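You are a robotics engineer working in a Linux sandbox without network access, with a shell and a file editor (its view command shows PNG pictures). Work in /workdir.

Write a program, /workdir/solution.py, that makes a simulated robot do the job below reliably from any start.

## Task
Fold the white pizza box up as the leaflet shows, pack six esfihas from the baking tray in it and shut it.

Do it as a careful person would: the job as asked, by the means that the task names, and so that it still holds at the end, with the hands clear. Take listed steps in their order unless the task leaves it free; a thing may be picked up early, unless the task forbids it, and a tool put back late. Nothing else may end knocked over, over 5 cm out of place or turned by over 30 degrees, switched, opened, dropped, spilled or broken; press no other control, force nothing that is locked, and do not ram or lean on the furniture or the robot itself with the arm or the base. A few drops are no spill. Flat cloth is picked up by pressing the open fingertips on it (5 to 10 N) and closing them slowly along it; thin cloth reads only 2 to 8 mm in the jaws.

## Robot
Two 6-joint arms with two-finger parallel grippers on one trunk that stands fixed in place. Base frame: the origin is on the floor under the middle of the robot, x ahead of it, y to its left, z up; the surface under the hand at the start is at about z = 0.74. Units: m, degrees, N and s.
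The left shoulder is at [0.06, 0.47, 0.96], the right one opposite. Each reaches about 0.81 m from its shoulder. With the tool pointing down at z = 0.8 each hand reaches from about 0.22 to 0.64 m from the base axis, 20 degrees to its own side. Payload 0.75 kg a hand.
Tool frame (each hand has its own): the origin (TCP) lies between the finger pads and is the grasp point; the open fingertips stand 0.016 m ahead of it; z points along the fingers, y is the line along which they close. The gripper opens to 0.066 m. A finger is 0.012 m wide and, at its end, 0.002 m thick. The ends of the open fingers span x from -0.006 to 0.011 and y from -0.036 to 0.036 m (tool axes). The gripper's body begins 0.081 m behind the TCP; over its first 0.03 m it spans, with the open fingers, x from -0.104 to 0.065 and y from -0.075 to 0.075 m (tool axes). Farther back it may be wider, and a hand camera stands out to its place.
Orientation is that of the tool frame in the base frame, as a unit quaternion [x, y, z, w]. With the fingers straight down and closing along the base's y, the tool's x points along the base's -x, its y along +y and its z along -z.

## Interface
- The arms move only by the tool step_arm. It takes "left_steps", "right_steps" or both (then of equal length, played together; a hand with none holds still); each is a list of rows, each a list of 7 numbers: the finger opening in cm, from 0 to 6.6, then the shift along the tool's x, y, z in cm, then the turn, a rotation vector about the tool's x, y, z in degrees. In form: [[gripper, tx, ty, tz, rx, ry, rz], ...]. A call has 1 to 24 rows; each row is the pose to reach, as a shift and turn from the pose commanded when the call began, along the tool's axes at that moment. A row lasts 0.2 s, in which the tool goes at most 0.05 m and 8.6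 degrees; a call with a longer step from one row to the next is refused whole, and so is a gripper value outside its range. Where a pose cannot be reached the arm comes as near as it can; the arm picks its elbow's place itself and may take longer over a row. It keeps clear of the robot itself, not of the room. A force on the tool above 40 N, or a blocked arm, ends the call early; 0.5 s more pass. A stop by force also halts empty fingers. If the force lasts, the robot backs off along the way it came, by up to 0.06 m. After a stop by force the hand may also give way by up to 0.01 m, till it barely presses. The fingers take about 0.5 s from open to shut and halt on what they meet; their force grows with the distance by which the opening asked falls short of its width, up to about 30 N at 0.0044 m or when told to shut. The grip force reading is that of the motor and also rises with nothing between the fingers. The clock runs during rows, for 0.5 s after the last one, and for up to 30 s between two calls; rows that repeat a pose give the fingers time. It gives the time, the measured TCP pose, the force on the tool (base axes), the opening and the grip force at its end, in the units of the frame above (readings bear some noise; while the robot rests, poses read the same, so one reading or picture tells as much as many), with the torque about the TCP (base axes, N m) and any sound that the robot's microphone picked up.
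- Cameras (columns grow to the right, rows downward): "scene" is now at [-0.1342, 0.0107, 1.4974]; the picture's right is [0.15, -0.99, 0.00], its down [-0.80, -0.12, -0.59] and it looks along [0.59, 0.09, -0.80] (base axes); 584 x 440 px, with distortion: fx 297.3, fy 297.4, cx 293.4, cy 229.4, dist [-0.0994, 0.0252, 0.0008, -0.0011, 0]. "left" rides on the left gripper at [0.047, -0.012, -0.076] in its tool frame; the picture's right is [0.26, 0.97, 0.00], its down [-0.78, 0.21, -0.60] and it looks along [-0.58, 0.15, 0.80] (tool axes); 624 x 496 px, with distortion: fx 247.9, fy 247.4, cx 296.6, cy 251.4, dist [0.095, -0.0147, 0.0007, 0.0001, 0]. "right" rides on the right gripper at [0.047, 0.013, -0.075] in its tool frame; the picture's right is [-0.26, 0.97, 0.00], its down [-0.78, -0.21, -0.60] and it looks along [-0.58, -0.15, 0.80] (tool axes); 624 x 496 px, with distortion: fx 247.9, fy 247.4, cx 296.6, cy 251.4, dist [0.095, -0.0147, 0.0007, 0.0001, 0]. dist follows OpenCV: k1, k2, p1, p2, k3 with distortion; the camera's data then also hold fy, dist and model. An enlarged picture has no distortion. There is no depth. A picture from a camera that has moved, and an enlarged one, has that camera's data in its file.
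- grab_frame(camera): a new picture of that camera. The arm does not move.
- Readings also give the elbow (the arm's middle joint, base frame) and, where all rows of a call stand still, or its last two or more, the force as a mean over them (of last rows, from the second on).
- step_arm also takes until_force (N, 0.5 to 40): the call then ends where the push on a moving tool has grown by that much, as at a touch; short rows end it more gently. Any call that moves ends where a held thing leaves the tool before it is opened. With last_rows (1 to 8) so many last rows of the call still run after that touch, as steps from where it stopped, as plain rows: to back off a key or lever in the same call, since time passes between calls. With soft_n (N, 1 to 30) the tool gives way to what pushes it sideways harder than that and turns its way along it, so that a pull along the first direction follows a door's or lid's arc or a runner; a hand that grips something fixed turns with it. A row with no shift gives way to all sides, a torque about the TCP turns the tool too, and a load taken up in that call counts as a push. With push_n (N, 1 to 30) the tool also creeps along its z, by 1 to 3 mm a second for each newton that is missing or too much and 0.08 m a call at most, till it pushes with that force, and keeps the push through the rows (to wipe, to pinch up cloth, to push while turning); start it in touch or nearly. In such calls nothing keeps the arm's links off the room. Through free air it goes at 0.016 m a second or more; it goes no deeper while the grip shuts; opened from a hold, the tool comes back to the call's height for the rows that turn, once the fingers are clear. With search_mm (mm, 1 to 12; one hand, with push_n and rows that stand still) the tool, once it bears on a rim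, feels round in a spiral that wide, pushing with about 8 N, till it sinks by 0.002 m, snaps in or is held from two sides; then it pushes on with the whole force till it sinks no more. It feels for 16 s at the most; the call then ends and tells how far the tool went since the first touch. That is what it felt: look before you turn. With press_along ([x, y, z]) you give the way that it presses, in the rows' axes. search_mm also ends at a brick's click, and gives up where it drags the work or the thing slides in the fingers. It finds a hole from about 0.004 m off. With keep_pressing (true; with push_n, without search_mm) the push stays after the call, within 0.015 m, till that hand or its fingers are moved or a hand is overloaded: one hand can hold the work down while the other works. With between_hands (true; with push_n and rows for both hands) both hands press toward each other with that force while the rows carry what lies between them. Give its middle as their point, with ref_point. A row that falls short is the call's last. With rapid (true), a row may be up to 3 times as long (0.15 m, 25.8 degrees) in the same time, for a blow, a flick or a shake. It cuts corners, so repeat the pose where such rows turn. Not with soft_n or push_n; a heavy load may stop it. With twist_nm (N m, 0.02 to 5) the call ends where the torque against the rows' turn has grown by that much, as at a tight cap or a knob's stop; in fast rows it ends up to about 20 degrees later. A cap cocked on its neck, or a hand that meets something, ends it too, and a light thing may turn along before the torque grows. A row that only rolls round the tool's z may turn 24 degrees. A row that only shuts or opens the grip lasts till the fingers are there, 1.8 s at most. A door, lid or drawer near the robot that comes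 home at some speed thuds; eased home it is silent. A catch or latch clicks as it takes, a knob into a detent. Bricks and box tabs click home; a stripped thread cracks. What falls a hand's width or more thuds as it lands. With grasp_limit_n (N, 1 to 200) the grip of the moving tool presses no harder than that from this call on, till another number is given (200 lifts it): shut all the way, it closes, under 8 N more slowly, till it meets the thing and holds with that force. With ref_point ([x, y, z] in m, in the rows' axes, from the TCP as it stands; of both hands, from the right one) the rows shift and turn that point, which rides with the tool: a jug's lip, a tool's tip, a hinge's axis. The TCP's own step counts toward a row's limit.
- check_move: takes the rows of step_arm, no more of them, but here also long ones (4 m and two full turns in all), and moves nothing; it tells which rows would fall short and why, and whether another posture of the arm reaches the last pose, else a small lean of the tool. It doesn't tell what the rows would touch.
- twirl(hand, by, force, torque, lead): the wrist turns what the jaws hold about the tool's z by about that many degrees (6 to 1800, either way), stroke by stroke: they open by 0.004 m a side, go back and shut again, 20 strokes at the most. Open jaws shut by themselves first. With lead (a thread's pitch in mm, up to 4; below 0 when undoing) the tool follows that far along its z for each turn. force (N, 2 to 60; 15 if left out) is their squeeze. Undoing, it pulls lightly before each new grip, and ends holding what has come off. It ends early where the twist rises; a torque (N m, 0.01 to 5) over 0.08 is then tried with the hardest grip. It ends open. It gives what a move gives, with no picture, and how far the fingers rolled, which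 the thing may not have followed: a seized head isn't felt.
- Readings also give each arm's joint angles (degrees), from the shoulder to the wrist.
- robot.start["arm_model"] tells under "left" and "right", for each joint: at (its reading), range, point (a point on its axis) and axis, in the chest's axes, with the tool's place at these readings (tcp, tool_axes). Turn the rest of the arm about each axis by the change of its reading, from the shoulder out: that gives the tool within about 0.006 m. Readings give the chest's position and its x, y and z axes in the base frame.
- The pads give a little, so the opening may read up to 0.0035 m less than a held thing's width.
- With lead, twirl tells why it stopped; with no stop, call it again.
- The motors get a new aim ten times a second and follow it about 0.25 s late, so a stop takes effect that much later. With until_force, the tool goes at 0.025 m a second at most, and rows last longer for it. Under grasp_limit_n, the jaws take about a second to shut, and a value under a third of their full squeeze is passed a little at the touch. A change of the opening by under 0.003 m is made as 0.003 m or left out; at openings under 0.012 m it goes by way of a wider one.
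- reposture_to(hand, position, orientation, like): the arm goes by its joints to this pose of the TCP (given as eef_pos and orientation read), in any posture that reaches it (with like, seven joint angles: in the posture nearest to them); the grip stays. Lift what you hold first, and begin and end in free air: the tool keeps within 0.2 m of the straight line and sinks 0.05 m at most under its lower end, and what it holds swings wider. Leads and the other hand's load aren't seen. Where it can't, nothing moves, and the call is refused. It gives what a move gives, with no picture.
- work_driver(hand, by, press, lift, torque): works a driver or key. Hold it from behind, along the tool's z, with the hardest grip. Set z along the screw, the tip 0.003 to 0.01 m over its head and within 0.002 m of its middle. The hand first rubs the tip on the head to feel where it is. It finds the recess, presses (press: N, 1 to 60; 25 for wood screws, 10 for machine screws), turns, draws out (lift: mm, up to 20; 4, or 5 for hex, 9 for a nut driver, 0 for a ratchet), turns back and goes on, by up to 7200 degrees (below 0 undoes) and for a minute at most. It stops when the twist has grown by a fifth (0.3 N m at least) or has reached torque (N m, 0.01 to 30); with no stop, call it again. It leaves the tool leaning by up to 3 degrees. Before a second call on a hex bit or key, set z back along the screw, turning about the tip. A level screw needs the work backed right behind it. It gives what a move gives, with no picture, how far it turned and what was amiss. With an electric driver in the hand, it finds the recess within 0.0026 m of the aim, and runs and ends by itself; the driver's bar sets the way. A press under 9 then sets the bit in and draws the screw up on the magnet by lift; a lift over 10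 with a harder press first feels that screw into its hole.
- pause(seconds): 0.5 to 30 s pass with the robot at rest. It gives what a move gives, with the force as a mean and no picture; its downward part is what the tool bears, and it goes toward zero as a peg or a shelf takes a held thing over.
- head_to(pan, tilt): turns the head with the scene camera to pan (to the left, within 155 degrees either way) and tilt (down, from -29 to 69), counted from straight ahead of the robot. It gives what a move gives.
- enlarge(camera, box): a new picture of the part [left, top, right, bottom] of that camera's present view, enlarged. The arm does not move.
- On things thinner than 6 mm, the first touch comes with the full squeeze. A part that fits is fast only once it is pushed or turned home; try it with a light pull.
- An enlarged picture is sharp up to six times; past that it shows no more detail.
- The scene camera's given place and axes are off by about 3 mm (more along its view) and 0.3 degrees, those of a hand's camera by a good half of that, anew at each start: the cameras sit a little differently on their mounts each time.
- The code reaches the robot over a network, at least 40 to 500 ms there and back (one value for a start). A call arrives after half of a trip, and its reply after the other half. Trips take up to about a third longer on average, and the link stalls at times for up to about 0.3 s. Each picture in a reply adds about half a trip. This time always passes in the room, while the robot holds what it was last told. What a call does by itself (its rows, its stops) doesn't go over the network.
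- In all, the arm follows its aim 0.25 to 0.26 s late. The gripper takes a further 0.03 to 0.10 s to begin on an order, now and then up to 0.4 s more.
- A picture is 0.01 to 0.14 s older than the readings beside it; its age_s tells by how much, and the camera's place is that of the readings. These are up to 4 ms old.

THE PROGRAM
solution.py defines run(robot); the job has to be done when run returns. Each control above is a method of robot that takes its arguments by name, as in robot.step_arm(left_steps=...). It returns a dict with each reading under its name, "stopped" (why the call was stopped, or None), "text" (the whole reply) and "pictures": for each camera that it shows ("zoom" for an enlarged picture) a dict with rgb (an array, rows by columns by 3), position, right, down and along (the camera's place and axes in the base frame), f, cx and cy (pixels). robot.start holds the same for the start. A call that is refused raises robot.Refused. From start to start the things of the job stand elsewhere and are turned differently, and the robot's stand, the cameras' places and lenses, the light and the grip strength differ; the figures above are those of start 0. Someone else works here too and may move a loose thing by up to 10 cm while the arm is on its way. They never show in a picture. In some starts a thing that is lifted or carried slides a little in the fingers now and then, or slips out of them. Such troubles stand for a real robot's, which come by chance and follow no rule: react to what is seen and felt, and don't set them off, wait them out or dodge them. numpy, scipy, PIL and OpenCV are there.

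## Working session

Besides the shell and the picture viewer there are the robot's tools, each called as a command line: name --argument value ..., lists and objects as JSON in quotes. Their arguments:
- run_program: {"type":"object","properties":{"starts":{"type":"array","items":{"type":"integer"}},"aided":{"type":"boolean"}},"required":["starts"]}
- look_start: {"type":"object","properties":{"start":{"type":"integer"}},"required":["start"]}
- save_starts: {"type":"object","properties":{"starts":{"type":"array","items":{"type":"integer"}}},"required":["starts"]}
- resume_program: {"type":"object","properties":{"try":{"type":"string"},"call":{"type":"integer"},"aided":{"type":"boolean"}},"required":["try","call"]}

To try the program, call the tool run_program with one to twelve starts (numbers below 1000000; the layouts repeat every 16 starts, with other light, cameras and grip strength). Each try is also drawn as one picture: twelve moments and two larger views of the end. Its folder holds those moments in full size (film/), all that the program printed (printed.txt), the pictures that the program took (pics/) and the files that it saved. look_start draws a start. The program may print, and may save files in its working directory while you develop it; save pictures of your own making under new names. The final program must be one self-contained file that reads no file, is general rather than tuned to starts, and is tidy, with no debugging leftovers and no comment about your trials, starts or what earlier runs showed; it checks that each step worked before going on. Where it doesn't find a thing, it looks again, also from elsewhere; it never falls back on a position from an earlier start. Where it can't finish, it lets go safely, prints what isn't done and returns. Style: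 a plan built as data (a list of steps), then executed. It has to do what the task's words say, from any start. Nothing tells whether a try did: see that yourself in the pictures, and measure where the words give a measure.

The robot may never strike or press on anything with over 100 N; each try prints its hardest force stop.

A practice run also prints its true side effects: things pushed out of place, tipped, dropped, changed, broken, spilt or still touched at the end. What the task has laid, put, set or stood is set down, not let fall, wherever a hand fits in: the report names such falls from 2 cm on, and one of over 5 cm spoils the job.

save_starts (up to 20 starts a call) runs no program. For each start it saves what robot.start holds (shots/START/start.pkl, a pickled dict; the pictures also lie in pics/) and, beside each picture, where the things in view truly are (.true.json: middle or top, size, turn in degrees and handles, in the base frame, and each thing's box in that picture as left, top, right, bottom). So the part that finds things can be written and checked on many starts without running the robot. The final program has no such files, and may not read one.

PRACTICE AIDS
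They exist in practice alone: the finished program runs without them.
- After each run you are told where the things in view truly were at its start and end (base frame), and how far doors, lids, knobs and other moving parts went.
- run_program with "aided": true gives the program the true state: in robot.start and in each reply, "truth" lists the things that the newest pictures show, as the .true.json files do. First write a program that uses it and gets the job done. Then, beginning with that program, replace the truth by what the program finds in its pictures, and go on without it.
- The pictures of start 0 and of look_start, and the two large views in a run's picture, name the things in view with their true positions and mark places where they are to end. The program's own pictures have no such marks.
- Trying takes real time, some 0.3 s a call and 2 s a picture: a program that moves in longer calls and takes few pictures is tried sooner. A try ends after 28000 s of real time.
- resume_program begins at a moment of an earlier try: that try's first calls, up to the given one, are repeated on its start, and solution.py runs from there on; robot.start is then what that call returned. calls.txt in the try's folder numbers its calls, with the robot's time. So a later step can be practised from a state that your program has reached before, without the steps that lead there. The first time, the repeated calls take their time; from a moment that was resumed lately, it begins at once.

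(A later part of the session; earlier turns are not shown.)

```bash
cd /workdir/dev; cat piv.py
```

```text
UP=np.array([0,0,1.])
def swing(p,R,O,axis,deg): Q=rot(axis,deg); return O+Q@(p-O),Q@R
class Fold:
    """Plane across a crease: s outward from the hinge, z up from the table (mm); lean>0 tips the hand inward."""
    def __init__(f,b,u,v,out,sg=1,gam=0):
        f.O=b.W(u,v,0); f.out=b.B@np.array([out[0],out[1],0.]); f.ax=np.cross(UP,-f.out); f.sg=sg; f.gam=gam
    def R(f,lean): return rot(f.ax,lean)@rot(f.out,f.gam)@frame(-UP,f.out*f.sg)
    def at(f,s,z,lean,g,which=0,gc=None):
        """which: -1 inner tip (A), +1 outer tip (B), 0 middle at (s,z)"""
        R=f.R(lean); return f.O+(f.out*s+UP*z-which*f.sg*R[:,1]*g/2)/1000,R,(g if gc is None else gc)/1000
    def tip(f,L,which=0):
        p,R=L.pose(); p=p+which*f.sg*R[:,1]*L.b.last[L.h+'_gripper_width']/2-f.O; return p@f.out*1000,p[2]*1000
    def pick(f,L,s,leans):
        def make(o): f.sg=o; return [f.at(s,10,l,40)[:2] for l in leans]
        f.sg=L.choose(make); return f
def width(L): return L.b.last[L.h+'_gripper_width']*1000
def pry(b,L,f,se,press,sq,leans,out=7,push=3,dg=9,verbose=True,turn=4,flat=-1.5):
    f.pick(L,se-33,range(-10,leans[-1]+6,6))
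    L.go(*f.at(se+out,60,-7,66,1)); L.path([f.at(se+out,20,-7,66,1)]); f.O[2]+=L.touch(f.at(se+out,0,-7,66,1)[0],1)-0.001
    L.path([f.at(se-push,0,-7,66,1)],force=(0,0,-2),step=0.004); sb=f.tip(L,1)[0]
    L.path([f.at(sb,0,flat,66,1)],force=(0,0,-press)); sa=f.tip(L,-1)[0]
    L.send([L.qc],[0.066-(dg+3)/1000],grasp_limit_n=sq)
    if verbose: L.show('shut')
    for lean in leans:
        w=width(L); L.path([f.at(sa,3,lean,w-1,-1,w-dg)],force=(0,0,-press),turn=turn)
        if verbose or lean==leans[-1]: L.show('lean %d'%lean)
        if b.last[L.h+'_gripper_force']<1.0: break
    sa=f.tip(L,-1)[0]; w=width(L); L.path([f.at(sa,3,lean,w,-1),f.at(sa,3,lean-10,min(66,w+15),-1)],force=(0,0,-5),grasp_limit_n=200,start=f.at(sa,3,lean,w,-1)[:2]); L.path([f.at(sa-2,12,lean-15,66,-1),f.at(sa-2,60,lean/3,66,-1)]); b.sync(); L.show('up')
def drag(b,x,y,at=(0,60)):
    L=b.L; b.sync(); P=b.W(at[0],at[1],3); R=b.B@DOWN; d=np.array([x,y,0.74])-b.c; L.want=False
    L.go(P+[0,0,0.08],R); L.move(P+[0,0,0.02],grip=0.066); L.touch(P,2); p=L.goal[0]; L.move(p,force=(0,0,-12))
    L.move(p+d+unit(d)*0.01,force=(0,0,-12),step=0.02); L.move(L.goal[0]+[0,0,0.07]); b.sync(); L.show('dragged')
    if b.last.get('mock'): b.c=np.array([x,y,.74]); b.sync=lambda:0
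def angle(b,n,d=0): return b.angles().get(n,d) if not b.last.get('mock') else d
def carry(b,L,x,y,yaw,lift=0.004):
    p,R=L.goal; c0=b.c.copy(); y0=np.degrees(np.arctan2(b.B[1,0],b.B[0,0])); c1=np.array([x,y,0.74]); way=[]
    for t in np.linspace(0,1,6):
        Q=rot(UP,(yaw-y0)*t); way.append((c0+(c1-c0)*t+Q@(p-c0)+UP*lift,Q@R))
    L.path(way+[(way[-1][0]-UP*lift,way[-1][1])],step=0.02); b.c=c1; b.B=rot(UP,yaw)
    if b.last.get('mock'): b.sync=lambda:0
    b.sync()
def earcarry(b,u,sv,x,y,yaw):
    L=b.L; f=Fold(b,u,103*sv,(0,sv)); f.pick(L,30,[-42])
    L.go(*f.at(70,45,-42,28,1)); L.path([f.at(64,8,-42,28,1)]); L.settle(); L.path([f.at(50,2,-42,28,1),f.at(26,2,-42,28,1)],step=0.006)
    L.path([f.at(15,17.5,-42,6)]); L.send([L.qc],[0],grasp_limit_n=12); L.show('pinch')
    carry(b,L,x,y,yaw); L.show('carried')
    f=Fold(b,u,103*sv,(0,sv),f.sg); L.path([f.at(26,3,-42,28,1)],grasp_limit_n=200); L.path([f.at(60,3,-42,28,1),f.at(70,50,-42,28,1)]); b.sync(); L.show('off')
def cs(a): return np.cos(np.radians(a)),np.sin(np.radians(a))
def held(f,lean,r,g=3,gc=0): c,s=cs(90+lean); return f.at(r*c,1.5+r*s,lean,g,0,gc)
def bite(b,L,f,th,lean,Lf=41.8,ra=8,slack=12,press=5,grip=200):
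    c,s=cs(th); A=np.array([ra*c-1.5*s,1.5+ra*s+1.5*c]); E=np.array([Lf*c+1.5*s,1.5+Lf*s-1.5*c]); c,s=cs(lean); g=(E-A)@[c,s]; D=(E-A)@[-s,c]; M=A+np.array([c,s])*g/2; back=np.array([-s,c])
    L.go(*f.at(*(M+back*(D+20)),lean,g+slack+6)); L.path([f.at(*(M+back*(D+8)),lean,g+slack+6)]); L.settle(); L.path([f.at(*M,lean,g+slack)]); L.path([f.at(*M,lean,g)],grasp_limit_n=grip)
    r=Lf-D; L.path([held(f,lean,r)],force=(0,0,-press),step=0.003); L.show('bit D=%.0f'%D); return r
def turn(b,L,f,r,leans,press=8,verbose=True):
    for l in leans:
        l0=np.degrees(np.arcsin(L.goal[1][:,2]@f.out)); L.path([held(f,x,r) for x in np.linspace(l0,l,int(abs(l-l0)/7)+2)[1:]],force=(0,0,-press),turn=8)
        if verbose: L.show('turn %d'%l)
def letgo(b,L,f,r,th):
    turn(b,L,f,r,[th-90],3,False); L.path([held(f,th-90,r,16,16)]); L.path([held(f,th-90,65,16,16)]); b.sync(); L.show('off')

def side(b,su,v=50):
    L=b.L; n='right side' if su>0 else 'left side'
    pry(b,L,Fold(b,101.5*su,135,(su,0)),40,20,12,(12,24,36),push=1,verbose=False); c,s=cs(angle(b,n,20))
    pry(b,L,Fold(b,101.5*su,v,(su,0)),41.8*c+1.5*s,20,10,(12,24,36,46),push=0,verbose=False,dg=7)
    f=Fold(b,101.5*su,v,(su,0)).pick(L,0,range(-20,55,10)); r=bite(b,L,f,angle(b,n,38),-20); turn(b,L,f,7,[20,50]); letgo(b,L,f,7,78)
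def shift(b,x,y,yaw,th=82,sides=(1,-1)):
    L=b.L; y0=np.degrees(np.arctan2(b.B[1,0],b.B[0,0])); c1=np.array([x,y,.74])
    def make(o):
        p,R,g=held(Fold(b,101.5*o[0],o[1],(o[0],0),o[2]),th-90,17)
        return [(b.c+(c1-b.c)*t+rot(UP,(yaw-y0)*t)@(p-b.c),rot(UP,(yaw-y0)*t)@R) for t in np.linspace(0,1,5)]
    su,v,sg=L.choose(make,[(su,v,sg) for v in(50,0) for su in sides for sg in(1,-1)],False); f=Fold(b,101.5*su,v,(su,0),sg)
    L.go(*held(f,th-90,65,32,32)); L.path([held(f,th-90,17,32,32)]); L.send([L.qc],[0],grasp_limit_n=200); carry(b,L,x,y,yaw,0.002)
    L.fingers(0.026); L.move(L.goal[0]-L.goal[1][:,2]*0.05); b.sync(); L.show('shifted')
def ear(b,su,sv,top=148,back=85,press=10,rho=36,z=18):
    L=b.L; n=('right' if su>0 else 'left'); th=max(80,angle(b,n+' side',75)); e0=angle(b,n+(' back ear' if sv>0 else ' front ear'),0)
    H=b.W(101.5*su,103*sv,1.5); U=b.B[:,0]*su; V=b.B[:,1]*sv
    def at(e,th,r,g,sg):
        c,s=cs(th); a=U*c+UP*s; n=-U*s+UP*c; c,s=cs(e); return H+(a*r+(V*c+n*s)*rho)/1000,frame(-a,(n*c-V*s)*sg),g/1000
    sg=L.choose(lambda o:[at(e,min(87,th+e/4),z,0,o)[:2] for e in range(0,top+1,12)])
    L.go(*at(e0,th,64,32,sg)); L.path([at(e0,th,z,32,sg)]); L.fingers(0)
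    way=lambda a,c:[at(e,min(87,th+e/4),z,0,sg) for e in np.linspace(a,c,int(abs(c-a)/10)+2)[1:]]
    L.path(way(e0,90),force=(0,0,-press),turn=8)
    L.path(way(90,top),force=(0,0,-press),turn=8)
    L.path(way(top,back),force=(0,0,-press/2),turn=8); L.path([at(back,th+3,z,16,sg)]); L.path([at(back,th+3,68,16,sg)]); b.sync(); L.show('ear off')
def refresh(b): b.look(0,60,20,130)
def pitch(b,su,sv,top,press=8,rho=30):
    L=b.L; f=Fold(b,(101.5-rho+5)*su,106.5*sv,(0,sv)).pick(L,0,range(0,-top-5,-10))
    def at(l,g,r=15): c,s=cs(l); return f.at(-3.5*c-r*s,1.5+r*c-3.5*s,l,g)
    L.go(*f.at(0,72,0,30)); L.path([f.at(0,17,0,30)]); L.path([at(0,0)]); L.path([at(0,0,11)],force=(0,0,-press))
    for l in(top/2,top):
        l0=np.degrees(np.arcsin(L.goal[1][:,2]@f.out)); L.path([at(x,0,11) for x in np.linspace(l0,-l,4)[1:]],force=(0,0,-press)); L.show('pitch %d'%l)
    L.path([at(x,0,11) for x in np.linspace(-top,0,6)[1:]],force=(0,0,-3)); L.path([at(0,20,14)]); L.path([f.at(0,75,0,20)]); b.sync(); L.show('off')
def strip(b,d=(10,1,1)):
    """hinge points and end of the front strip as (s outward from its root, z)"""
    a=np.cumsum([angle(b,n,x) for n,x in zip(('front wall','wall top','inner wall'),d)]); P=[np.array([0,1.5])]
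    for l,t in zip((42.8,7.3,38.9),a): P.append(P[-1]+l*np.array(cs(t)))
    return np.array(P),a
def curl1(b,lean=-48,top=52,press=6,share=0.4):
    L=b.L; f=Fold(b,0,-156.6,(0,-1)).pick(L,5,range(lean,top+8,10)); P,a=strip(b); se,ze=P[3][0]-50.1,P[3][1]-1.5; sb=se-(ze-1)*np.tan(np.radians(-lean))
    L.go(*f.at(se+14,50,lean,34,1)); L.path([f.at(se+10,8,lean,34,1)]); L.settle(); L.path([f.at(se,1.5,lean,34,1),f.at(sb,1.5,lean,34,1)],step=0.006)
    r=39-min(28,(ze-1)/cs(lean)[0])
    def at(l,r,g=3,gc=0): c,s=cs(90+l); c2,s2=cs((90+l)*share); return f.at(r*c+7.3*(c2-1),3+r*s+7.3*s2,l,g,0,gc)
    L.path([at(lean,r)],step=0.004); L.show('bit %d'%r)
    for l0,l1 in((lean,0),(0,top)): L.path([at(l,r) for l in np.linspace(l0,l1,8)[1:]],force=(0,0,-press),turn=8); L.show('turn %d'%l1)
    L.path([at(l,r) for l in np.linspace(top,-10,9)[1:]],force=(0,0,-2),turn=8); L.path([at(-10,r,18,18)]); L.path([at(-10,65,18,18)]); b.sync(); L.show('off')
def frontpry(b,leans,press=18,sq=9):
    P,a=strip(b,(10,30,40)); pry(b,b.L,Fold(b,0,-106.5,(0,-1)),P[1:3,0].max()+1.5,press,sq,leans,out=max(7,P[3,0]-P[2,0]),push=0,dg=7)
def chain(f,a,r,lean=None,g=3,gc=0,dz=0):
    """fingers on the inner wall, r from its hinge, with the strip at absolute angles a"""
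    P=np.array([0,1.5+dz])+42.8*np.array(cs(a[0]))+7.3*np.array(cs(a[1]))+r*np.array(cs(a[2]))
    return f.at(*P,a[2]-90 if lean is None else lean,g,0,gc)
def raise1(b,lean=-48,r=16):
    L=b.L; f=Fold(b,0,-106.5,(0,-1)); P,a=strip(b); se,ze=P[3][0],P[3][1]-1.5
    def make(o): f.sg=o; return [f.at(se,2,lean,34,1)[:2]]+[chain(f,(min(76,t-20),t-30,t),28)[:2] for t in range(40,165,10)]
    f.sg=L.choose(make); sb=se-(39-r)*cs(90+lean)[0]; zb=ze-(39-r)*cs(90+lean)[1]
    L.go(*f.at(se+14,50,lean,30,1)); L.path([f.at(se+10,8,lean,30,1)]); L.settle(); L.path([f.at(se,max(1.5,zb),lean,30,1),f.at(sb,max(1.5,zb),lean,30,1)],step=0.006)
    t0=90+lean; L.path([chain(f,(t0-22,t0-11,t0),r)],step=0.004)
    L.path([chain(f,(t-28,t-14,t),r) for t in np.linspace(t0+8,105,9)],turn=8); L.show('up')
    L.path([chain(f,(t*.8-4,t*.9-2,t),r) for t in np.linspace(95,t0,8)],turn=8); L.path([chain(f,(30,36,t0),r,g=18,gc=18)]); b.sync(); L.show('loose'); b.L.sg=f.sg
def raise2(b,lean=-48,r=28,top=103):
    L=b.L; f=Fold(b,0,-106.5,(0,-1),L.sg); P,a=strip(b,(25,6,6)); c,s=cs(90+lean); M=P[1]-np.array([c,s])*(42.8-r)+np.array([s,-c])*3
    L.path([f.at(*M,lean,18)],step=0.006); L.show('deep'); L.path([held(f,lean,r)],step=0.004,force=(0,0,-3)); L.show('bit')
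    turn(b,L,f,r,[top-90],5); turn(b,L,f,r,[-28],2); L.path([held(f,-28,r,16,16)]); b.sync(); f=Fold(b,0,-106.5,(0,-1),L.sg); L.path([held(f,-30,72,18,18)]); L.show('out')
def front(b): b.sync(); return Fold(b,0,-106.5,(0,-1),b.L.sg)
def over(b,r=28,top=162):
    L=b.L; f=front(b); P,a=strip(b,(48,8,8)); L.path([chain(f,a,r,g=14,gc=14)]); L.path([chain(f,a,r)])
    def ang(t): t1=a[0]+(t-a[2])*0.27; return t1,t1+(t-t1)*0.62,t
    L.path([chain(f,ang(t),r) for t in np.linspace(a[2]+8,top,13)],turn=8,force=(0,0,-5)); L.show('over'); f=front(b); l=top-90
    x,z=f.tip(L,1); print(x,z); L.path([f.at(x,z-2,l,8,1),f.at(x-1,z-8,l-6,14,1),f.at(x-1,43,l-20,20,1)],force=(0,0,-4),step=0.004); L.show('down'); f=front(b); x,z=f.tip(L,1); print(x,z); b.look(0,-100,20,60)
    L.path([f.at(-25,41,30,24,1),f.at(-25,39,-4,24,1)],force=(0,0,-5)); L.show('upright'); f=front(b); print(f.tip(L,1)); b.look(0,-100,20,60)
def tuck(b):
    L=b.L; f=front(b)
    L.path([f.at(-26,38,-4,2,1)],force=(0,0,-5),step=0.002); L.path([f.at(-28,37,22,2,-1)],force=(0,0,-5)); L.show('closed'); L.path([f.at(-28,37,22,g,-1) for g in range(8,54,6)],force=(0,0,-5)); L.show('swapped'); f=front(b); print(f.tip(L,-1))
    L.path([f.at(-30,36,6,48,-1),f.at(-29,33,0,36,-1),f.at(-26,26,0,29,-1)],force=(0,0,-4),step=0.005); L.show('half'); b.look(0,-100,20,60); f=front(b); print(f.tip(L,-1))
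    L.path([f.at(-20,20,0,22,-1),f.at(-9,16,0,10,-1,6)],force=(0,0,-4),step=0.004); L.show('shut')
    L.path([f.at(-9,9,0,10,-1,6)],force=(0,0,-12),step=0.004); L.show('pressed'); b.look(0,-100,20,60)
    L.fingers(0.02); L.show('open'); L.fingers(0.04); L.move(L.goal[0]+[0,0,0.08]); L.show('off'); b.look(0,-100,20,60)
def overbend(b,L,f,r,top,press=8):
    """from a shallow pinch: turn, then the outer tip carries the flap on while the inner one stands on the card"""
    turn(b,L,f,r,[54],press,False); way=[]
    for phi,g in((146,14),(148,22),((148+top)/2,24),(top,24)):
        c,s=cs(phi); z=3+r*s; way.append(f.at(r*c,z-1,min(54,np.degrees(np.arcsin(min(1,(z-3)/g)))),g,1))
    L.path(way,force=(0,0,-press-3),step=0.004); L.show('flat'); print(np.round(f.tip(L,1)),np.round(f.tip(L,-1)))
    L.path([f.at(r*cs(150)[0],3+r*cs(150)[1],15,24,1),f.at(-12,30,5,26,1),f.at(8,36,0,30,1),f.at(12,65,0,30,1)]); b.sync(); L.show('off')
def side3(b,su,v=30,top=160,r=28):
    L=b.L; th=angle(b,'right side' if su>0 else 'left side',72); f=Fold(b,101.5*su,v,(su,0)).pick(L,0,range(-10,60,8)); l=max(th-90,-10)
    L.go(*held(f,l,65,26,26)); L.path([held(f,l,r,26,26)]); L.settle(); L.fingers(0); overbend(b,L,f,r,top)
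def fold(b,L,f,a,th0,top,Lf=41.8,press=18,short=4,verbose=True):
    """inner tip stands on the card, a inside the crease; the outer finger draws the flap over"""
    f.pick(L,-a+20,range(-5,52,8)); way=[]; A=np.array([-a,3.]); rt=Lf-12
    for phi in np.arange(th0,top+6,6).clip(0,top):
        c,s=cs(phi); n=np.array([s,-c])*1.5+[0,1.5]
        if phi<=135: l=min(45,(phi-th0)*0.95); g=(n+Lf*np.array([c,s])-A)@cs(l); rt=min(Lf-10,(A+g*np.array(cs(l))-n)@[c,s])
        else: d=n+rt*np.array([c,s])-A; l=min(45,np.degrees(np.arctan2(d[1],d[0]))); g=np.hypot(*d); rt-=0.8
        way.append((l,min(66,g)))
    L.go(*f.at(-a,60,0,66,-1)); L.path([f.at(-a,15,0,66,-1)]); f.O[2]+=L.touch(f.at(-a,3,0,66,-1)[0],2)-0.001; L.path([f.at(-a,3,0,66,-1)],force=(0,0,-press))
    n=len(way)*2//3
    for part in(way[:n],way[n:]):
        L.path([f.at(-a,3,l,g,-1,g-short) for l,g in part],force=(0,0,-press),turn=8)
        if verbose: L.show('fold l=%.0f g=%.0f'%part[-1]); print(np.round(f.tip(L,1)),np.round(f.tip(L,-1)))
    a=-f.tip(L,-1)[0]; g0=width(L); L.path([f.at(-a,3,l,g,-1) for l,g in zip([30,35,35,30,22,14,6,0],np.linspace(g0+4,66,8))],force=(0,0,-press*0.6),turn=8)
    L.path([f.at(-a+4,15,0,66,-1),f.at(-a+4,60,0,66,-1)]); b.sync(); L.show('off')
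def side3(b,su,v=30,top=162):
    fold(b,b.L,Fold(b,101.5*su,v,(su,0)),45,angle(b,'right side' if su>0 else 'left side',72),top)
def tuck(b):
    L=b.L; f=front(b)
    L.path([f.at(-26,38,-4,2,1)],force=(0,0,-5),step=0.002); L.path([f.at(-28,36,20,2,-1),f.at(-28,36,42,2,-1)],force=(0,0,-5)); L.show('closed'); L.path([f.at(-28,36,42,g,-1) for g in range(8,50,6)],force=(0,0,-5)); L.show('swapped'); f=front(b); print(f.tip(L,-1))
    L.path([f.at(-29,35,20,46,-1),f.at(-29,34,0,42,-1),f.at(-29,31,0,33,-1),f.at(-26,26,0,29,-1)],force=(0,0,-4),step=0.005); L.show('half'); b.look(0,-100,20,60); f=front(b); print(f.tip(L,-1))
    L.path([f.at(-20,20,0,22,-1),f.at(-9,16,0,10,-1,6)],force=(0,0,-4),step=0.004); L.show('shut')
    L.path([f.at(-9,9,0,10,-1,6)],force=(0,0,-12),step=0.004); L.show('pressed'); b.look(0,-100,20,60)
    L.fingers(0.02); L.show('open'); L.fingers(0.04); L.move(L.goal[0]+[0,0,0.08]); L.show('off'); b.look(0,-100,20,60)
def over(b,r=18,top=160):
    L=b.L; f=front(b); P,a=strip(b,(48,8,8)); L.path([chain(f,a,r,g=14,gc=14)]); L.path([chain(f,a,r)])
    def ang(t): t1=a[0]+(t-a[2])*0.25; return t1,t1+(t-t1)*0.6,t
    L.path([chain(f,ang(t),r) for t in np.linspace(a[2]+8,top,13)],turn=8,force=(0,0,-5)); L.show('over'); l=top-90
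    x,z=f.tip(L,1); print(x,z); F=(0,0,-8); x1=x-6; z1=49
    L.path([f.at(x,z-1,l,8,1),f.at(x-2,z-2,l-8,18,1),f.at(x-4,z1,l-22,28,1),f.at(x1,z1,30,30,1),f.at(x1,z1,-6,30,1)],force=F,step=0.004,turn=7); L.show('upright'); print(f.tip(L,1)); b.look(0,-100,20,60)
    L.path([f.at(x1,z1,-6,2,1)],force=F,step=0.002); L.path([f.at(x1-2,z1,28,2,-1)],force=F); L.show('closed'); L.path([f.at(x1-2,z1,28,g,-1) for g in range(8,50,6)],force=F); L.show('swapped'); print(f.tip(L,-1))
    L.path([f.at(x1-2,z1,-20,44,-1)],force=F); L.show('behind'); b.look(0,-100,20,60); L.x1=x1-2
def tuck(b):
    L=b.L; f=Fold(b,0,-106.5,(0,-1),L.sg); F=(0,0,-7)
    L.path([f.at(L.x1,46,-20,32,-1),f.at(-20,38,-12,27,-1),f.at(-22,28,0,25,-1)],force=F,step=0.004); L.show('half'); b.look(0,-100,20,60)
    L.path([f.at(-20,20,0,22,-1),f.at(-9,18,0,10,-1,6)],force=(0,0,-4),step=0.004); L.show('shut')
    L.path([f.at(-9,11,0,10,-1,6)],force=(0,0,-12),step=0.004); L.show('pressed'); b.look(0,-100,20,60)
    L.fingers(0.016); L.show('open'); L.fingers(0.04); L.move(L.goal[0]+[0,0,0.08]); L.show('off'); b.look(0,-100,20,60)
def tuck(b):
    L=b.L; f=Fold(b,0,-106.5,(0,-1),L.sg); F=(0,0,-6)
    L.path([f.at(L.x1,46,-20,32,-1),f.at(-21,38,-12,28,-1),f.at(-25,28,0,28,-1)],force=F,step=0.004); L.show('half')
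    L.path([f.at(-25,19,0,28,-1)],force=(0,0,-3),step=0.004); L.show('low')
    L.path([f.at(-17,20,-2,19,-1)],step=0.002); L.show('riding')
    L.path([f.at(-9,22,-5,10,-1,5)],step=0.002); L.show('shut'); b.look(0,-100,20,60)
    L.fingers(0.016); L.show('open'); L.fingers(0.04); L.move(L.goal[0]+[0,0,0.08]); L.show('off'); b.look(0,-100,20,60)
def tuck(b):
    L=b.L; f=Fold(b,0,-106.5,(0,-1),L.sg); F=(0,0,-6)
    L.path([f.at(L.x1,46,-20,32,-1),f.at(-21,38,-12,28,-1),f.at(-25,28,0,28,-1)],force=F,step=0.004); L.show('half')
    L.path([f.at(-26,16,0,29,-1),f.at(-26,5,0,29,-1)],force=(0,0,-4),step=0.004); L.show('low')
    L.path([f.at(-17,5,0,19,-1)],step=0.002); L.show('riding')
    L.path([f.at(-9,5,0,10,-1,6)],step=0.002); L.show('shut'); b.look(0,-100,20,60)
    L.path([f.at(-9,2,0,10,-1,6)],force=(0,0,-8),step=0.002); L.show('pressed')
    L.fingers(0.016); L.show('open'); L.fingers(0.04); L.move(L.goal[0]+[0,0,0.08]); L.show('off'); b.look(0,-100,20,60)
def over(b,r=22,top=162):
    L=b.L; f=front(b); P,a=strip(b,(48,8,8)); L.path([chain(f,a,r,g=14,gc=14)]); L.path([chain(f,a,r)])
    L.path([chain(f,(45,58,t),r) for t in np.linspace(a[2]+8,top,13)],turn=8,force=(0,0,-6)); L.show('over'); l=top-90
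    L.path([chain(f,(66,82,top),r)],force=(0,0,-3),step=0.004); L.show('over2')
    x,z=f.tip(L,1); print(x,z); F=(0,0,-7); x1=-13; z1=52
    L.path([f.at(x,z-1,l,8,1),f.at(x-2,z-2,l-8,16,1),f.at((x+x1)/2,z1,l-22,26,1),f.at(x1,z1,30,26,1),f.at(x1,z1,-6,26,1)],force=F,step=0.004,turn=7); L.show('upright'); print(f.tip(L,1)); b.look(0,-100,20,60)
    L.path([f.at(x1,z1,-6,2,1)],force=F,step=0.002); L.path([f.at(x1-2,z1,28,2,-1)],force=F); L.show('closed'); L.path([f.at(x1-2,z1,28,g,-1) for g in range(8,50,6)],force=F); L.show('swapped'); print(f.tip(L,-1))
    L.path([f.at(x1-2,z1,-20,44,-1)],force=F); L.show('behind'); b.look(0,-100,20,60); L.x1=x1-2
def tuck(b):
    L=b.L; f=Fold(b,0,-106.5,(0,-1),L.sg); F=(0,0,-6)
    L.path([f.at(L.x1,49,-20,32,-1),f.at(-20,41,-12,27,-1),f.at(-22,31,0,25,-1)],force=F,step=0.004); L.show('half')
    L.path([f.at(-21,20,0,24,-1)],force=(0,0,-4),step=0.004); L.show('low')
    L.path([f.at(-15,18,0,17,-1)],step=0.002); L.show('riding')
    L.path([f.at(-9,18,0,10,-1,7)],step=0.002); L.show('shut'); b.look(0,-100,20,60)
def homeA(b):
    L=b.L; f=Fold(b,0,-106.5,(0,-1),L.sg)
    L.path([f.at(-9,12,0,10,-1,7)],force=(0,0,-8),step=0.002); L.show('pressed')
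    L.path([f.at(-9,9,0,10,-1,7)],force=(0,0,-14),step=0.002); L.show('pressed')
    L.fingers(0.016); L.show('open'); L.fingers(0.04); L.move(L.goal[0]+[0,0,0.08]); L.show('off'); b.look(0,-100,20,60)
def over(b,r=22,top=162,mid=126):
    L=b.L; f=front(b); P,a=strip(b,(48,8,8)); L.path([chain(f,a,r,g=14,gc=14)]); L.path([chain(f,a,r)])
    L.path([chain(f,(45,58,t),r) for t in np.linspace(a[2]+8,mid,9)],turn=8,force=(0,0,-6)); L.show('over'); l=top-90
    L.path([chain(f,(62,80,mid),r),chain(f,(72,92,mid+15),r),chain(f,(72,105,top),r)],force=(0,0,-4),step=0.004); L.show('over2')
    x,z=f.tip(L,1); print(x,z); F=(0,0,-7); x1=-13; z1=52
    L.path([f.at(x,z-1,l,8,1),f.at(x-2,z-2,l-8,16,1),f.at((x+x1)/2,z1,l-22,26,1),f.at(x1,z1,30,26,1),f.at(x1,z1,-6,26,1)],force=F,step=0.004,turn=7); L.show('upright'); print(f.tip(L,1)); b.look(0,-100,20,60)
    L.path([f.at(x1,z1,-6,2,1)],force=F,step=0.002); L.path([f.at(x1-2,z1,28,2,-1)],force=F); L.show('closed'); L.path([f.at(x1-2,z1,28,g,-1) for g in range(8,50,6)],force=F); L.show('swapped'); print(f.tip(L,-1))
    L.path([f.at(x1-2,z1,-20,44,-1)],force=F); L.show('behind'); b.look(0,-100,20,60); L.x1=x1-2
def tuck(b):
    L=b.L; f=Fold(b,0,-106.5,(0,-1),L.sg); F=(0,0,-6)
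    L.path([f.at(L.x1,49,-20,34,-1),f.at(-22,41,-12,30,-1),f.at(-25,32,0,28,-1)],force=F,step=0.004); L.show('half')
    L.path([f.at(-21,27,0,23,-1)],force=(0,0,-3),step=0.002); L.show('low')
    L.path([f.at(-15,25,0,17,-1)],step=0.002); L.show('riding')
    L.path([f.at(-9,25,0,10,-1,0)],step=0.002); L.show('shut'); b.look(0,-100,20,60)
def homeA(b):
    L=b.L; f=Fold(b,0,-106.5,(0,-1),L.sg)
    L.path([f.at(-9,21,0,10,-1,0)],force=(0,0,-8),step=0.002); L.show('pressed')
    L.path([f.at(-9,18,0,10,-1,0)],force=(0,0,-15),step=0.002); L.show('pressed')
    L.fingers(0.016); L.show('open'); L.fingers(0.04); L.move(L.goal[0]+[0,0,0.08]); L.show('off'); b.look(0,-100,20,60)
def over(b,r=20,top=162,mid=138):
    L=b.L; f=front(b); P,a=strip(b,(48,8,8)); L.path([chain(f,a,r,g=14,gc=14)]); L.path([chain(f,a,r)])
    L.path([chain(f,(62,70,80),r),chain(f,(74,88,100),r),chain(f,(76,104,120),r),chain(f,(76,118,mid),r)],turn=8,force=(0,0,-4)); L.show('over'); l=top-90
    L.path([chain(f,(58,95,mid-10),r),chain(f,(45,84,mid-5),r),chain(f,(42,82,top),r)],force=(0,0,-6),step=0.006); L.show('over2')
    L.path([chain(f,(72,105,top),r)],force=(0,0,-3),step=0.006); L.show('over3')
    x,z=f.tip(L,1); print(x,z); F=(0,0,-7); x1=-14; z1=51
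    L.path([f.at(x,z-1,l,8,1),f.at(x-2,z-2,l-8,18,1),f.at((x+x1)/2,z1,l-22,28,1),f.at(x1,z1,30,28,1),f.at(x1,z1,-6,28,1)],force=F,step=0.004,turn=7); L.show('upright'); print(f.tip(L,1)); b.look(0,-100,20,60)
    L.path([f.at(x1,z1,-6,2,1)],force=F,step=0.002); L.path([f.at(x1-2,z1,28,2,-1)],force=F); L.show('closed'); L.path([f.at(x1-2,z1,28,g,-1) for g in range(8,50,6)],force=F); L.show('swapped'); print(f.tip(L,-1))
    L.path([f.at(x1-2,z1,-20,44,-1)],force=F); L.show('behind'); b.look(0,-100,20,60); L.x1=x1-2
def tuck(b):
    L=b.L; f=Fold(b,0,-106.5,(0,-1),L.sg); F=(0,0,-6)
    L.path([f.at(L.x1,49,-20,34,-1),f.at(-22,41,-12,30,-1),f.at(-26,31,0,29,-1)],force=F,step=0.004); L.show('half')
    L.path([f.at(-25,22,0,28,-1)],force=(0,0,-3),step=0.002); L.show('low')
    L.path([f.at(-17,14,0,19,-1)],step=0.002); L.show('riding')
    L.path([f.at(-9,14,0,10,-1,0)],step=0.002); L.show('shut'); b.look(0,-100,20,60)
def homeA(b):
    L=b.L; f=Fold(b,0,-106.5,(0,-1),L.sg)
    L.path([f.at(-9,10,0,10,-1,0)],force=(0,0,-8),step=0.002); L.show('pressed')
    L.path([f.at(-9,7,0,10,-1,0)],force=(0,0,-15),step=0.002); L.show('pressed')
    L.fingers(0.016); L.show('open'); L.fingers(0.04); L.move(L.goal[0]+[0,0,0.08]); L.show('off'); b.look(0,-100,20,60)
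def tuck(b):
    L=b.L; f=front(b); F=(0,0,-6); x=f.tip(L,-1)[0]
    L.path([f.at(x,46,-20,14-x,-1),f.at(-21,38,-12,28,-1),f.at(-25,28,0,28,-1)],force=F,step=0.004); L.show('half'); f=front(b)
    L.path([f.at(-26,16,0,29,-1),f.at(-26,4.5,0,29,-1)],force=(0,0,-4),step=0.004); L.show('low')
    L.path([f.at(-26,4.5,12,36,-1)],force=(0,0,-1)); L.show('leant')
    L.path([f.at(-17,6.4,12,26,-1)],step=0.002); L.show('riding')
    L.path([f.at(-8,8.3,12,17,-1,8)],step=0.002); L.show('shut'); b.look(0,-100,20,60)
def homeA(b):
    L=b.L
    for g in(14,17,20,24): L.fingers(g/1000); L.show('open')
    L.fingers(0.04); L.move(L.goal[0]+[0,0,0.08]); L.show('off'); b.look(0,-100,20,60)
def tuck(b):
    L=b.L; f=front(b); F=(0,0,-6); x=f.tip(L,-1)[0]
    L.path([f.at(x,46,-20,14-x,-1),f.at(-21,38,-12,28,-1),f.at(-25,28,0,28,-1)],force=F,step=0.004); L.show('half'); f=front(b)
    L.path([f.at(-26,16,0,29,-1),f.at(-26,7,0,28,-1),f.at(-24,4,0,25,-1,22)],force=(0,0,-5),step=0.004); L.show('low')
    L.path([f.at(-24,4,8,30.5,-1,27)],force=(0,0,-4),turn=2); L.show('leant')
    L.path([f.at(-17,5,8,23,-1,18)],step=0.002); L.show('riding')
    L.path([f.at(-8,6.2,8,15.3,-1,5)],step=0.002); L.show('shut'); b.look(0,-100,20,60)
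def homeA(b):
    L=b.L
    for g in(12,16,20): L.fingers(g/1000); L.show('open')
    L.fingers(0.04); L.move(L.goal[0]+[0,0,0.08]); L.show('off'); b.look(0,-100,20,60)
def homeA(b):
    L=b.L; f=front(b); L.fingers(0); L.show('tight'); x,z=f.tip(L,-1); print(x,z)
    L.path([f.at(x,z-2,8,12,-1,0)],force=(0,0,-5)); L.show('down'); x,z=f.tip(L,-1); print(x,z)
    L.path([f.at(x,z-1.5,16,17,-1,0)],force=(0,0,-6),turn=3); L.show('lean')
    L.path([f.at(x+1,z-3,24,22,-1,0)],force=(0,0,-6),turn=3); L.show('lean'); b.look(0,-100,20,60)
    for g in(26,32): L.fingers(g/1000); L.show('open')
    L.fingers(0.04); L.move(L.goal[0]+[0,0,0.08]); L.show('off'); b.look(0,-100,20,60)
def pressA(b):
    L=b.L; b.sync(); P=b.W(0,-99,49); sg=L.choose(lambda o:[(P,frame(-UP,b.B[:,0]*o))]); R=frame(-UP,b.B[:,0]*sg)
    L.go(P+UP*0.04,R,0.04); L.move(P+UP*0.008); L.settle()
    for F,z in((3,2),(6,3),(10,4),(15,5)): L.move(P-UP*z/1000,force=(0,0,-F)); L.show('press %d'%F)
    L.move(P+UP*0.05); L.show('off'); b.look(0,-100,20,60); L.show('off')
def homeA(b):
    L=b.L; f=front(b); x,z=f.tip(L,-1); print(x,z)
    for dz,F,S in((4,6,14),(6,10,14),(7,10,8),(7,10,5)):
        L.path([f.at(x,z-dz,8,10,-1,0)],force=(0,0,-F),grasp_limit_n=S); L.show('down'); print(np.round(f.tip(L,-1),1),[b.angles().get(k) for k in('front wall','wall top','inner wall')])
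    b.look(0,-100,20,60); L.send([L.qc],[0.02],grasp_limit_n=200); L.show('open')
    L.fingers(0.04); L.move(L.goal[0]+[0,0,0.08]); L.show('off'); b.look(0,-100,20,60)
```

```bash
cd /workdir/dev; cat lid.py; for i in 19 20 21 22; do echo "--- e$i"; cat e$i.py; done; cat mock.py; cat last.sh
```

```text
def lidlook(b): b.look(0,250,20,75)
def hover(b,v):
    a=angle(b,'back wall',10); c=a+angle(b,'lid',0); return 43.5*cs(a)[1]+(v-150)*cs(c)[1]
def tab(b,f,z,lean=-40,top=52,r=8,Lf=34):
    L=b.L; f.pick(L,10,range(lean,top+8,10)); g=min(62,(z+12)/cs(-lean)[1]); print('hover',z,g)
    L.go(*f.at(Lf+14,z+40,lean,g,1)); L.path([f.at(Lf+10,8,lean,g,1)]); L.settle(); L.path([f.at(Lf,2,lean,g,1),f.at(8,2,lean,g,1)],step=0.006); L.show('under')
    L.path([held(f,lean,r)],step=0.004,force=(0,0,-2)); L.show('bit'); turn(b,L,f,r,[0,top]); letgo(b,L,f,r,80)
def ear2(b,su,sv,tops=(148,160,172),back=95,press=10,rho=40,z=24):
    L=b.L; n=('right' if su>0 else 'left'); th=max(80,angle(b,n+' side',88)); e0=angle(b,n+(' back ear' if sv>0 else ' front ear'),75)
    H=b.W(101.5*su,103*sv,1.5); U=b.B[:,0]*su; V=b.B[:,1]*sv
    def at(e,th,r,g,sg):
        c,s=cs(th); a=U*c+UP*s; n=-U*s+UP*c; c,s=cs(e); return H+(a*r+(V*c+n*s)*rho)/1000,frame(-a,(n*c-V*s)*sg),g/1000
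    sg=L.choose(lambda o:[at(e,th,z,0,o)[:2] for e in range(70,tops[-1]+1,12)])
    L.go(*at(e0,th,64,32,sg)); L.path([at(e0,th,z,32,sg)]); L.fingers(0)
    way=lambda a,c:[at(e,th,z,0,sg) for e in np.linspace(a,c,int(abs(c-a)/10)+2)[1:]]
    for t in tops: L.path(way(e0,t),force=(0,0,-press),turn=8); e0=t; L.show('ear %d'%t)
    L.path(way(t,back),force=(0,0,-press/2),turn=8); L.path([at(back,th,z,16,sg)]); L.show("open"); L.path([at(back,th,68,16,sg)]); b.sync(); L.show('ear off')
def tipup(b,tops=(15,25,32,40,46),dig=3):
    L=b.L; O=b.W(0,106.5,1.5); ax=-b.B[:,0]
    def at(l,o,g,z=16,d=0): p,R=swing(b.W(0,-103,z),frame(-UP,b.B[:,1]*o),O,ax,l); return p-UP*d/1000,R,g/1000
    o=L.choose(lambda o:[at(l,o,0)[:2] for l in range(0,tops[-1]+5,8)])
    L.go(*at(0,o,36,70)); L.path([at(0,o,36)]); L.fingers(0); l0=0
    for l in tops:
        L.path([at(x,o,0,d=dig*x/tops[-1]) for x in np.linspace(l0,l,4)[1:]]); l0=l; refresh(b); L.show('tip %d'%l)
    L.path([at(x,o,0) for x in np.linspace(l0,0,8)[1:]]); L.fingers(0.03); L.path([at(0,o,30,70)]); refresh(b); b.sync(); L.show('off')
def tab(b,f,z,lean=-36,top=36,Lf=34):
    L=b.L; f.pick(L,12,range(lean,top+8,8)); c,s=cs(-lean); D=min(26,(z-3)/c); zb=z-1.5-D*c; sb=Lf-D*s; r=Lf-D; g=min(62,(z-zb+10)/s); print('hover',z,g,r)
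    L.go(*f.at(Lf+14,z+40,lean,g,1)); L.path([f.at(Lf+12,zb+6,lean,g,1)]); L.settle(); L.path([f.at(Lf+4,zb,lean,g,1),f.at(sb,zb,lean,g,1)],step=0.006); L.show('under')
    L.path([held(f,lean,r)],step=0.004,force=(0,0,-2)); L.show('bit'); turn(b,L,f,r,[top],5); letgo(b,L,f,r,75)
def wing1(b,su,v=280): lidlook(b); do(b,lambda b:(lidlook(b),tab(b,Fold(b,97.5*su,v,(su,0)),hover(b,v)))); lidlook(b); b.L.show('lid')
def wing2(b,su,v=280,top=170): do(b,lambda b:(lidlook(b),fold(b,b.L,Fold(b,97.5*su,v,(su,0)),38,angle(b,('right' if su>0 else 'left')+' lid wing',45),top,Lf=34))); lidlook(b); b.L.show('lid')
def flap1(b): do(b,lambda b:(lidlook(b),tab(b,Fold(b,0,350.5,(0,1)),hover(b,385)))); lidlook(b); b.L.show('lid')
def flap2(b): do(b,lambda b:(lidlook(b),fold(b,b.L,Fold(b,0,350.5,(0,1)),40,angle(b,'lid flap',60),170,Lf=34.5))); lidlook(b); b.L.show('lid')
def tilted(P,close,t,h='right'):
    d=P-SHOULDER[h]; d[2]=0; n=np.cross(UP,close); n*=np.sign(n@d); c,s=cs(t); z=-UP*c+n*s; return frame(z,np.cross(UP,n))
def least(A,P,close):
    for t in range(0,50,5):
        R=tilted(P,close,t,A.h)
        if A.margin([(P,R),(P+UP*0.06,R)],False)>4: return t
    raise ValueError('far')
def rise(A,z=0.88): p,R=A.goal; A.move(np.array([p[0],p[1],max(p[2],z)]),step=0.04)
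def pack(b):
    A=b.R; A.raw=lambda *a:planar(A,*a); A.margin=lambda *a:9; rise(b.L); b.L.want=False; b.L.go(np.array([0.3,0.45,0.95]),DOWN); S=[(u,v) for v in(62,4,-54) for u in(45,-45)]
    for i in range(8):
        if not S: break
        b.look(0,-200,0,130); b.sync()
        E=sorted([np.array(t['centre']) for t in b.last['truth'] if t['name']=='esfiha' and b.loc(np.array(t['centre']))[1]<-110],key=lambda p:-p[1]) if not b.last.get('mock') else [np.array([.46,-.2,.753])]*6; e=E[0]; u,v=S[0]
        Q=b.W(u,v,6); P=np.array([e[0],e[1],0.747]); t=max(least(A,Q,0),least(A,P,0)); R=tilted(P,0,t); R2=tilted(Q,0,t); o=lambda R:R[:,2]*[1,1,0]*0.008
        A.want=False; A.go(P+o(R)+UP*0.07,R,0.066); A.path([(P+o(R)+UP*0.025,R,0.066),(P+o(R),R)]); A.send([A.qc],[0],grasp_limit_n=3.5)
        if width(A)<40 and not b.last.get('mock'): A.fingers(0.066); rise(A); continue
        A.path([(P+o(R)+UP*0.075,R),(Q+o(R2)+UP*0.075,R2),(Q+o(R2)+UP*0.02,R2),(Q+o(R2),R2)],step=0.03); A.fingers(0.064); A.move(Q+o(R2)+UP*0.08); S.pop(0)
    A.go(np.array([0.33,-0.3,0.92]),DOWN); refresh(b); print([np.round(b.loc(np.array(t['centre']))) for t in b.last['truth'] if t['name']=='esfiha']); lidlook(b); b.L.show('packed')
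def planar(s,p,R,flip):
    t=np.arccos(np.clip(-R[2,2],-1,1)); p=p-s.err[9:12]/1000; S=SHOULDER[s.h]; off=s.err[6:9]/1000+TIP; d=p-S; a0=np.arctan2(d[1],d[0])-np.arcsin(off[1]/np.hypot(d[0],d[1])); R=Rz(a0)@Ry(np.pi-t)
    q=ik(s.h,p-R@off,R)
    if q is None: return None
    a=q*SG[s.h]; a[3:]=0,180-np.degrees(t)-a[1]-a[2],0; return a*SG[s.h]-s.err[:6]
def tilted(P,close,t,h='right'): d=P-SHOULDER[h]; return Rz(np.arctan2(d[1],d[0]))@Ry(np.pi-np.radians(t))
def least(A,P,close):
    for t in range(0,50,5):
        q=[A.raw(p,tilted(P,0,t),0) for p in(P,P+UP*0.075)]
        if all(x is not None and x[2]>30 and x[1]<62 for x in q): return t
    raise ValueError('far')
def wing1(b,su,v=280):
    def op(b): lidlook(b); c,s=cs(angle(b,('right' if su>0 else 'left')+' lid wing',0)); tab(b,Fold(b,97.5*su,v,(su,0)),hover(b,v)+34*s,Lf=34*c)
    rise(b.L); do(b,op); lidlook(b); b.L.show('lid')
def lidpose(b,al,be,d,off,tilt,sg,g=0.05):
    P=np.array([106.5,1.5])+43.5*np.array(cs(al)); c,s=cs(al+be); P=P+d*np.array([c,s])+off*np.array([s,-c]); c,s=cs(tilt)
    return b.W(0,*P),frame(-UP*c-b.B[:,1]*s,b.B[:,0]*sg),g
def close(b):
    L=b.L; rise(L); lidlook(b); b.sync(); a0=angle(b,'back wall',20)-2
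    way=lambda o:[lidpose(b,a0,0,235,18,50,o),lidpose(b,a0,0,185,18,50,o)]+[lidpose(b,a,0,185,np.interp(a,[10,36],[12,3]),50,o) for a in np.linspace(a0+8,90,8)]+[lidpose(b,90,a,180,3,np.interp(a,[0,90],[50,20]),o) for a in range(10,91,10)]
    o=L.choose(lambda o:[w[:2] for w in way(o)],move=False); W=way(o)
    L.go(W[0][0]+UP*0.1,W[0][1],0.05); L.path(W[:2]); L.show('under')
    for i,j in((2,5),(5,8),(8,10),(10,13),(13,15),(15,17),(17,18),(18,19)): L.path(W[i:j],step=0.015); b.look(0,100,120,60); L.show('lid %d'%j)
    L.move(W[-1][0]-UP*0.003,force=(0,0,-5)); b.look(0,60,45,50); L.show('press'); L.move(W[-1][0]+UP*0.015); L.show('ease'); L.move(W[-1][0]+UP*0.1); b.look(0,60,45,50); L.show('off')
def liftlid(b,top=50):
    L=b.L; rise(L); lidlook(b); b.sync(); a0=angle(b,'back wall',1)-1
    def at(a,o,g,r=14):
        c,s=cs(a); P=np.array([106.5,1.5])+244*np.array([c,s])+r*np.array([-s,c]); return b.W(0,*P),frame(-UP*c+b.B[:,1]*s,b.B[:,1]*c*o+UP*s*o),g/1000
    o=L.choose(lambda o:[at(a,o,0)[:2] for a in range(0,top+6,8)],move=False)
    L.go(*at(a0,o,30,70)); L.path([at(a0,o,30)]); L.fingers(0); l0=a0
    for l in(top/2,top): L.path([at(a,o,0) for a in np.linspace(l0,l,5)[1:]],step=0.015); l0=l; b.look(0,150,70,110); L.show('lift %d'%l)
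    L.path([at(a,o,0) for a in np.linspace(top,top*.45,5)[1:]],step=0.015); L.path([at(top*.45,o,24)]); L.path([at(top*.45,o,24,60)]); b.look(0,150,70,110); L.show('off')
def close(b):
    L=b.L; A=b.R; A.raw=lambda *a:planar(A,*a); A.margin=lambda *a:9; rise(L); b.sync(); b.look(0,200,20,40); a0=angle(b,'back wall',8)-3
    P=b.W(0,-101,47); R=tilted(P,0,max(25,least(A,P,0))); A.go(P+UP*0.06,R); A.fingers(0); A.touch(P,2); A.move(P,force=(0,0,-10))
    way=lambda o:[lidpose(b,a0,0,235,14,50,o),lidpose(b,a0,0,192,14,50,o)]+[lidpose(b,a,0,185,np.interp(a,[10,36],[12,3]),50,o) for a in np.linspace(a0+8,90,8)]+[lidpose(b,90,a,180,3,np.interp(a,[0,90],[50,20]),o) for a in range(10,61,10)]
    o=L.choose(lambda o:[w[:2] for w in way(o)],move=False); W=way(o)
    L.go(W[0][0]+UP*0.1,W[0][1],0.05); L.path(W[:13],step=0.015); A.move(P+UP*0.02-b.B[:,1]*0.01); A.move(P+UP*0.05-b.B[:,1]*0.15,step=0.03); b.look(0,60,70,110); b.sync(); L.path(way(o)[13:],step=0.015); L.sg=o
def home(b):
    L=b.L; o=L.sg
    def rep(t): b.look(0,110,40,25); a=angle(b,'back wall',-1); b.look(0,-40,45,50); L.show('%s bw=%.0f'%(t,a))
    for al,be,d,F in((88,70,120,1),(86,80,70,2),(85,88,50,3),(87,90,60,4),(90,90,120,4),(90,90,175,4),(90,90,175,12)):
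        L.path([lidpose(b,al,be,d,2,25,o)],force=(0,0,-F),step=0.006); rep('%d %d'%(be,d))
    P=L.goal[0]; L.move(P+UP*0.02); rep('ease'); L.move(P+UP*0.1); rep('off')
--- e19
def raiseA(b): b.L.sg=1
def raiseB(b): b.look(0,-100,20,60); raise2(b)
def overA(b): over(b)
def tuckA(b): tuck(b)
def run(robot): play(robot,[raiseA,raiseB,overA,tuckA])
--- e20
def homeA(b): b.L.sg=1
def pressB(b): b.look(0,-100,20,60); pressA(b)
def run(robot): play(robot,[homeA,pressB])
--- e21
def pressB(b): pass
def pitchB(b): refresh(b); do(b,pitch,1,1,46); lidlook(b); b.L.show('lid')
def flapA(b): do(b,lambda b:tab(b,Fold(b,0,350.5,(0,1)),hover(b,385))); lidlook(b); b.L.show('lid')
def run(robot): play(robot,[pressB,pitchB,flapA])
--- e22
def closeA(b): pass
def closeB(b): close(b)
def homeL(b): home(b)
def run(robot): play(robot,[closeA,closeB,homeL])
"""dry run: python mock.py START [clock-state-file]; arms follow commands exactly"""
import sys,pickle,json,numpy as np,runpy,io,contextlib,os
from scipy.spatial.transform import Rotation as Rot
G=runpy.run_path('/workdir/solution.py'); ik,fk=G['ik'],G['fk']
class Robot:
    Refused=ValueError
    def __init__(s,n):
        s.start=pickle.load(open('/workdir/shots/%d/start.pkl'%n,'rb')); 
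        import glob
        T=[]
        for f in glob.glob('/workdir/shots/%d/**/*scene*.true.json'%n,recursive=True): T=json.load(open(f))
        s.start['truth']=T if isinstance(T,list) else T.get('things',T); s.start['stopped']=None; s.start['text']='clock'; s.start['mock']=1; s.s=dict(s.start); s.n=0; s.flip={}
    def set(s,h,p,R,g=None):
        q=ik(h,p,R,s.flip.get(h,False)); q=q+G['sagfr'](h,q)[0] if q is not None else None
        if q is None: raise RuntimeError('unreachable %s %s'%(h,p))
        s.cmd=getattr(s,'cmd',{}); s.cmd[h]=(p,R); p,R=fk(h,q)
        s.s=dict(s.s); s.s[h+'_eef_pos']=p.tolist(); s.s[h+'_orientation']=Rot.from_matrix(R).as_quat().tolist(); s.s[h+'_joint angles']=np.insert(q,2,0).tolist(); s.s['clock']+=0.0137
        s.s[h+'_gripper_force']=5
        if g is not None: s.s[h+'_gripper_width']=g
    def reposture_to(s,hand,position,orientation,like=None): s.n+=1; s.flip[hand]=like[5]<0; s.set(hand,np.array(position),Rot.from_quat(orientation).as_matrix()); return s.s
    def step_arm(s,**k):
        s.n+=1
        for h in('left','right'):
            if h+'_steps' in k:
                r=np.array(k[h+'_steps'][-1]); p,R=getattr(s,'cmd',{}).get(h) or (np.array(s.s[h+'_eef_pos']),Rot.from_quat(s.s[h+'_orientation']).as_matrix())
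                s.set(h,p+R@r[1:4]/100,R@Rot.from_rotvec(np.radians(r[4:])).as_matrix(),r[0]/100)
        return s.s
    def grab_frame(s,camera): return s.start
    def enlarge(s,camera,box): return {'pictures':{'zoom':None}}
    def pause(s,seconds): return s.s
    def head_to(s,pan,tilt): return s.s
r=Robot(int(sys.argv[1]))
if len(sys.argv)>2:
    T=[t for t in r.start['truth'] if t['name']=='white pizza box'][0]; x,y,w=map(float,sys.argv[2].split(',')); T['centre']=[x,y,.741]; T['yaw']=w
os.chdir('/tmp'); out=io.StringIO()
try:
    with contextlib.redirect_stdout(out): G['run'](r)
    print('mock ok, calls',r.n,[l[7:] for l in out.getvalue().split('\n') if l.startswith('choose')])
except Exception as e:
    import traceback; print('\n'.join(l[:120] for l in out.getvalue().split('\n')[-4:])); print(''.join(traceback.format_exc().split('\n  File')[-5:])[-900:])
#!/bin/bash
# usage: last.sh [n pics]  -> montage of last run's pictures in /tmp/a.png
d=$(ls -d /workdir/runs/* | tail -1)
python3 - $d "$@" <<'P'
import sys,glob
from PIL import Image,ImageDraw
d=sys.argv[1]; f=[x for x in sorted(glob.glob(d+'/pics/*.png')) if '/000_' not in x and 'scene' not in x]
a=sys.argv[2:]
if a and ':' in a[0]: f=eval('f[%s]'%a[0])
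elif a: f=[x for x in f if any(x.split('/')[-1].startswith(k.zfill(3)+'_') for k in a)]
n=len(f); c=1 if n==1 else 2 if n in(2,4) else 3 if n<=9 else 4; w=520 if c==3 else 600 if c<3 else 420; h=int(w*0.78)
W=Image.new('RGB',(w*c,h*((n+c-1)//c)))
for i,x in enumerate(f):
    im=Image.open(x).convert('RGB').resize((w,h),Image.LANCZOS).point(lambda v:255*(v/255)**0.8); ImageDraw.Draw(im).text((4,4),x.split('/')[-1][:-4],fill=(255,255,0)); W.paste(im,((i%c)*w,(i//c)*h))
W.save('/tmp/a.png')
P
```

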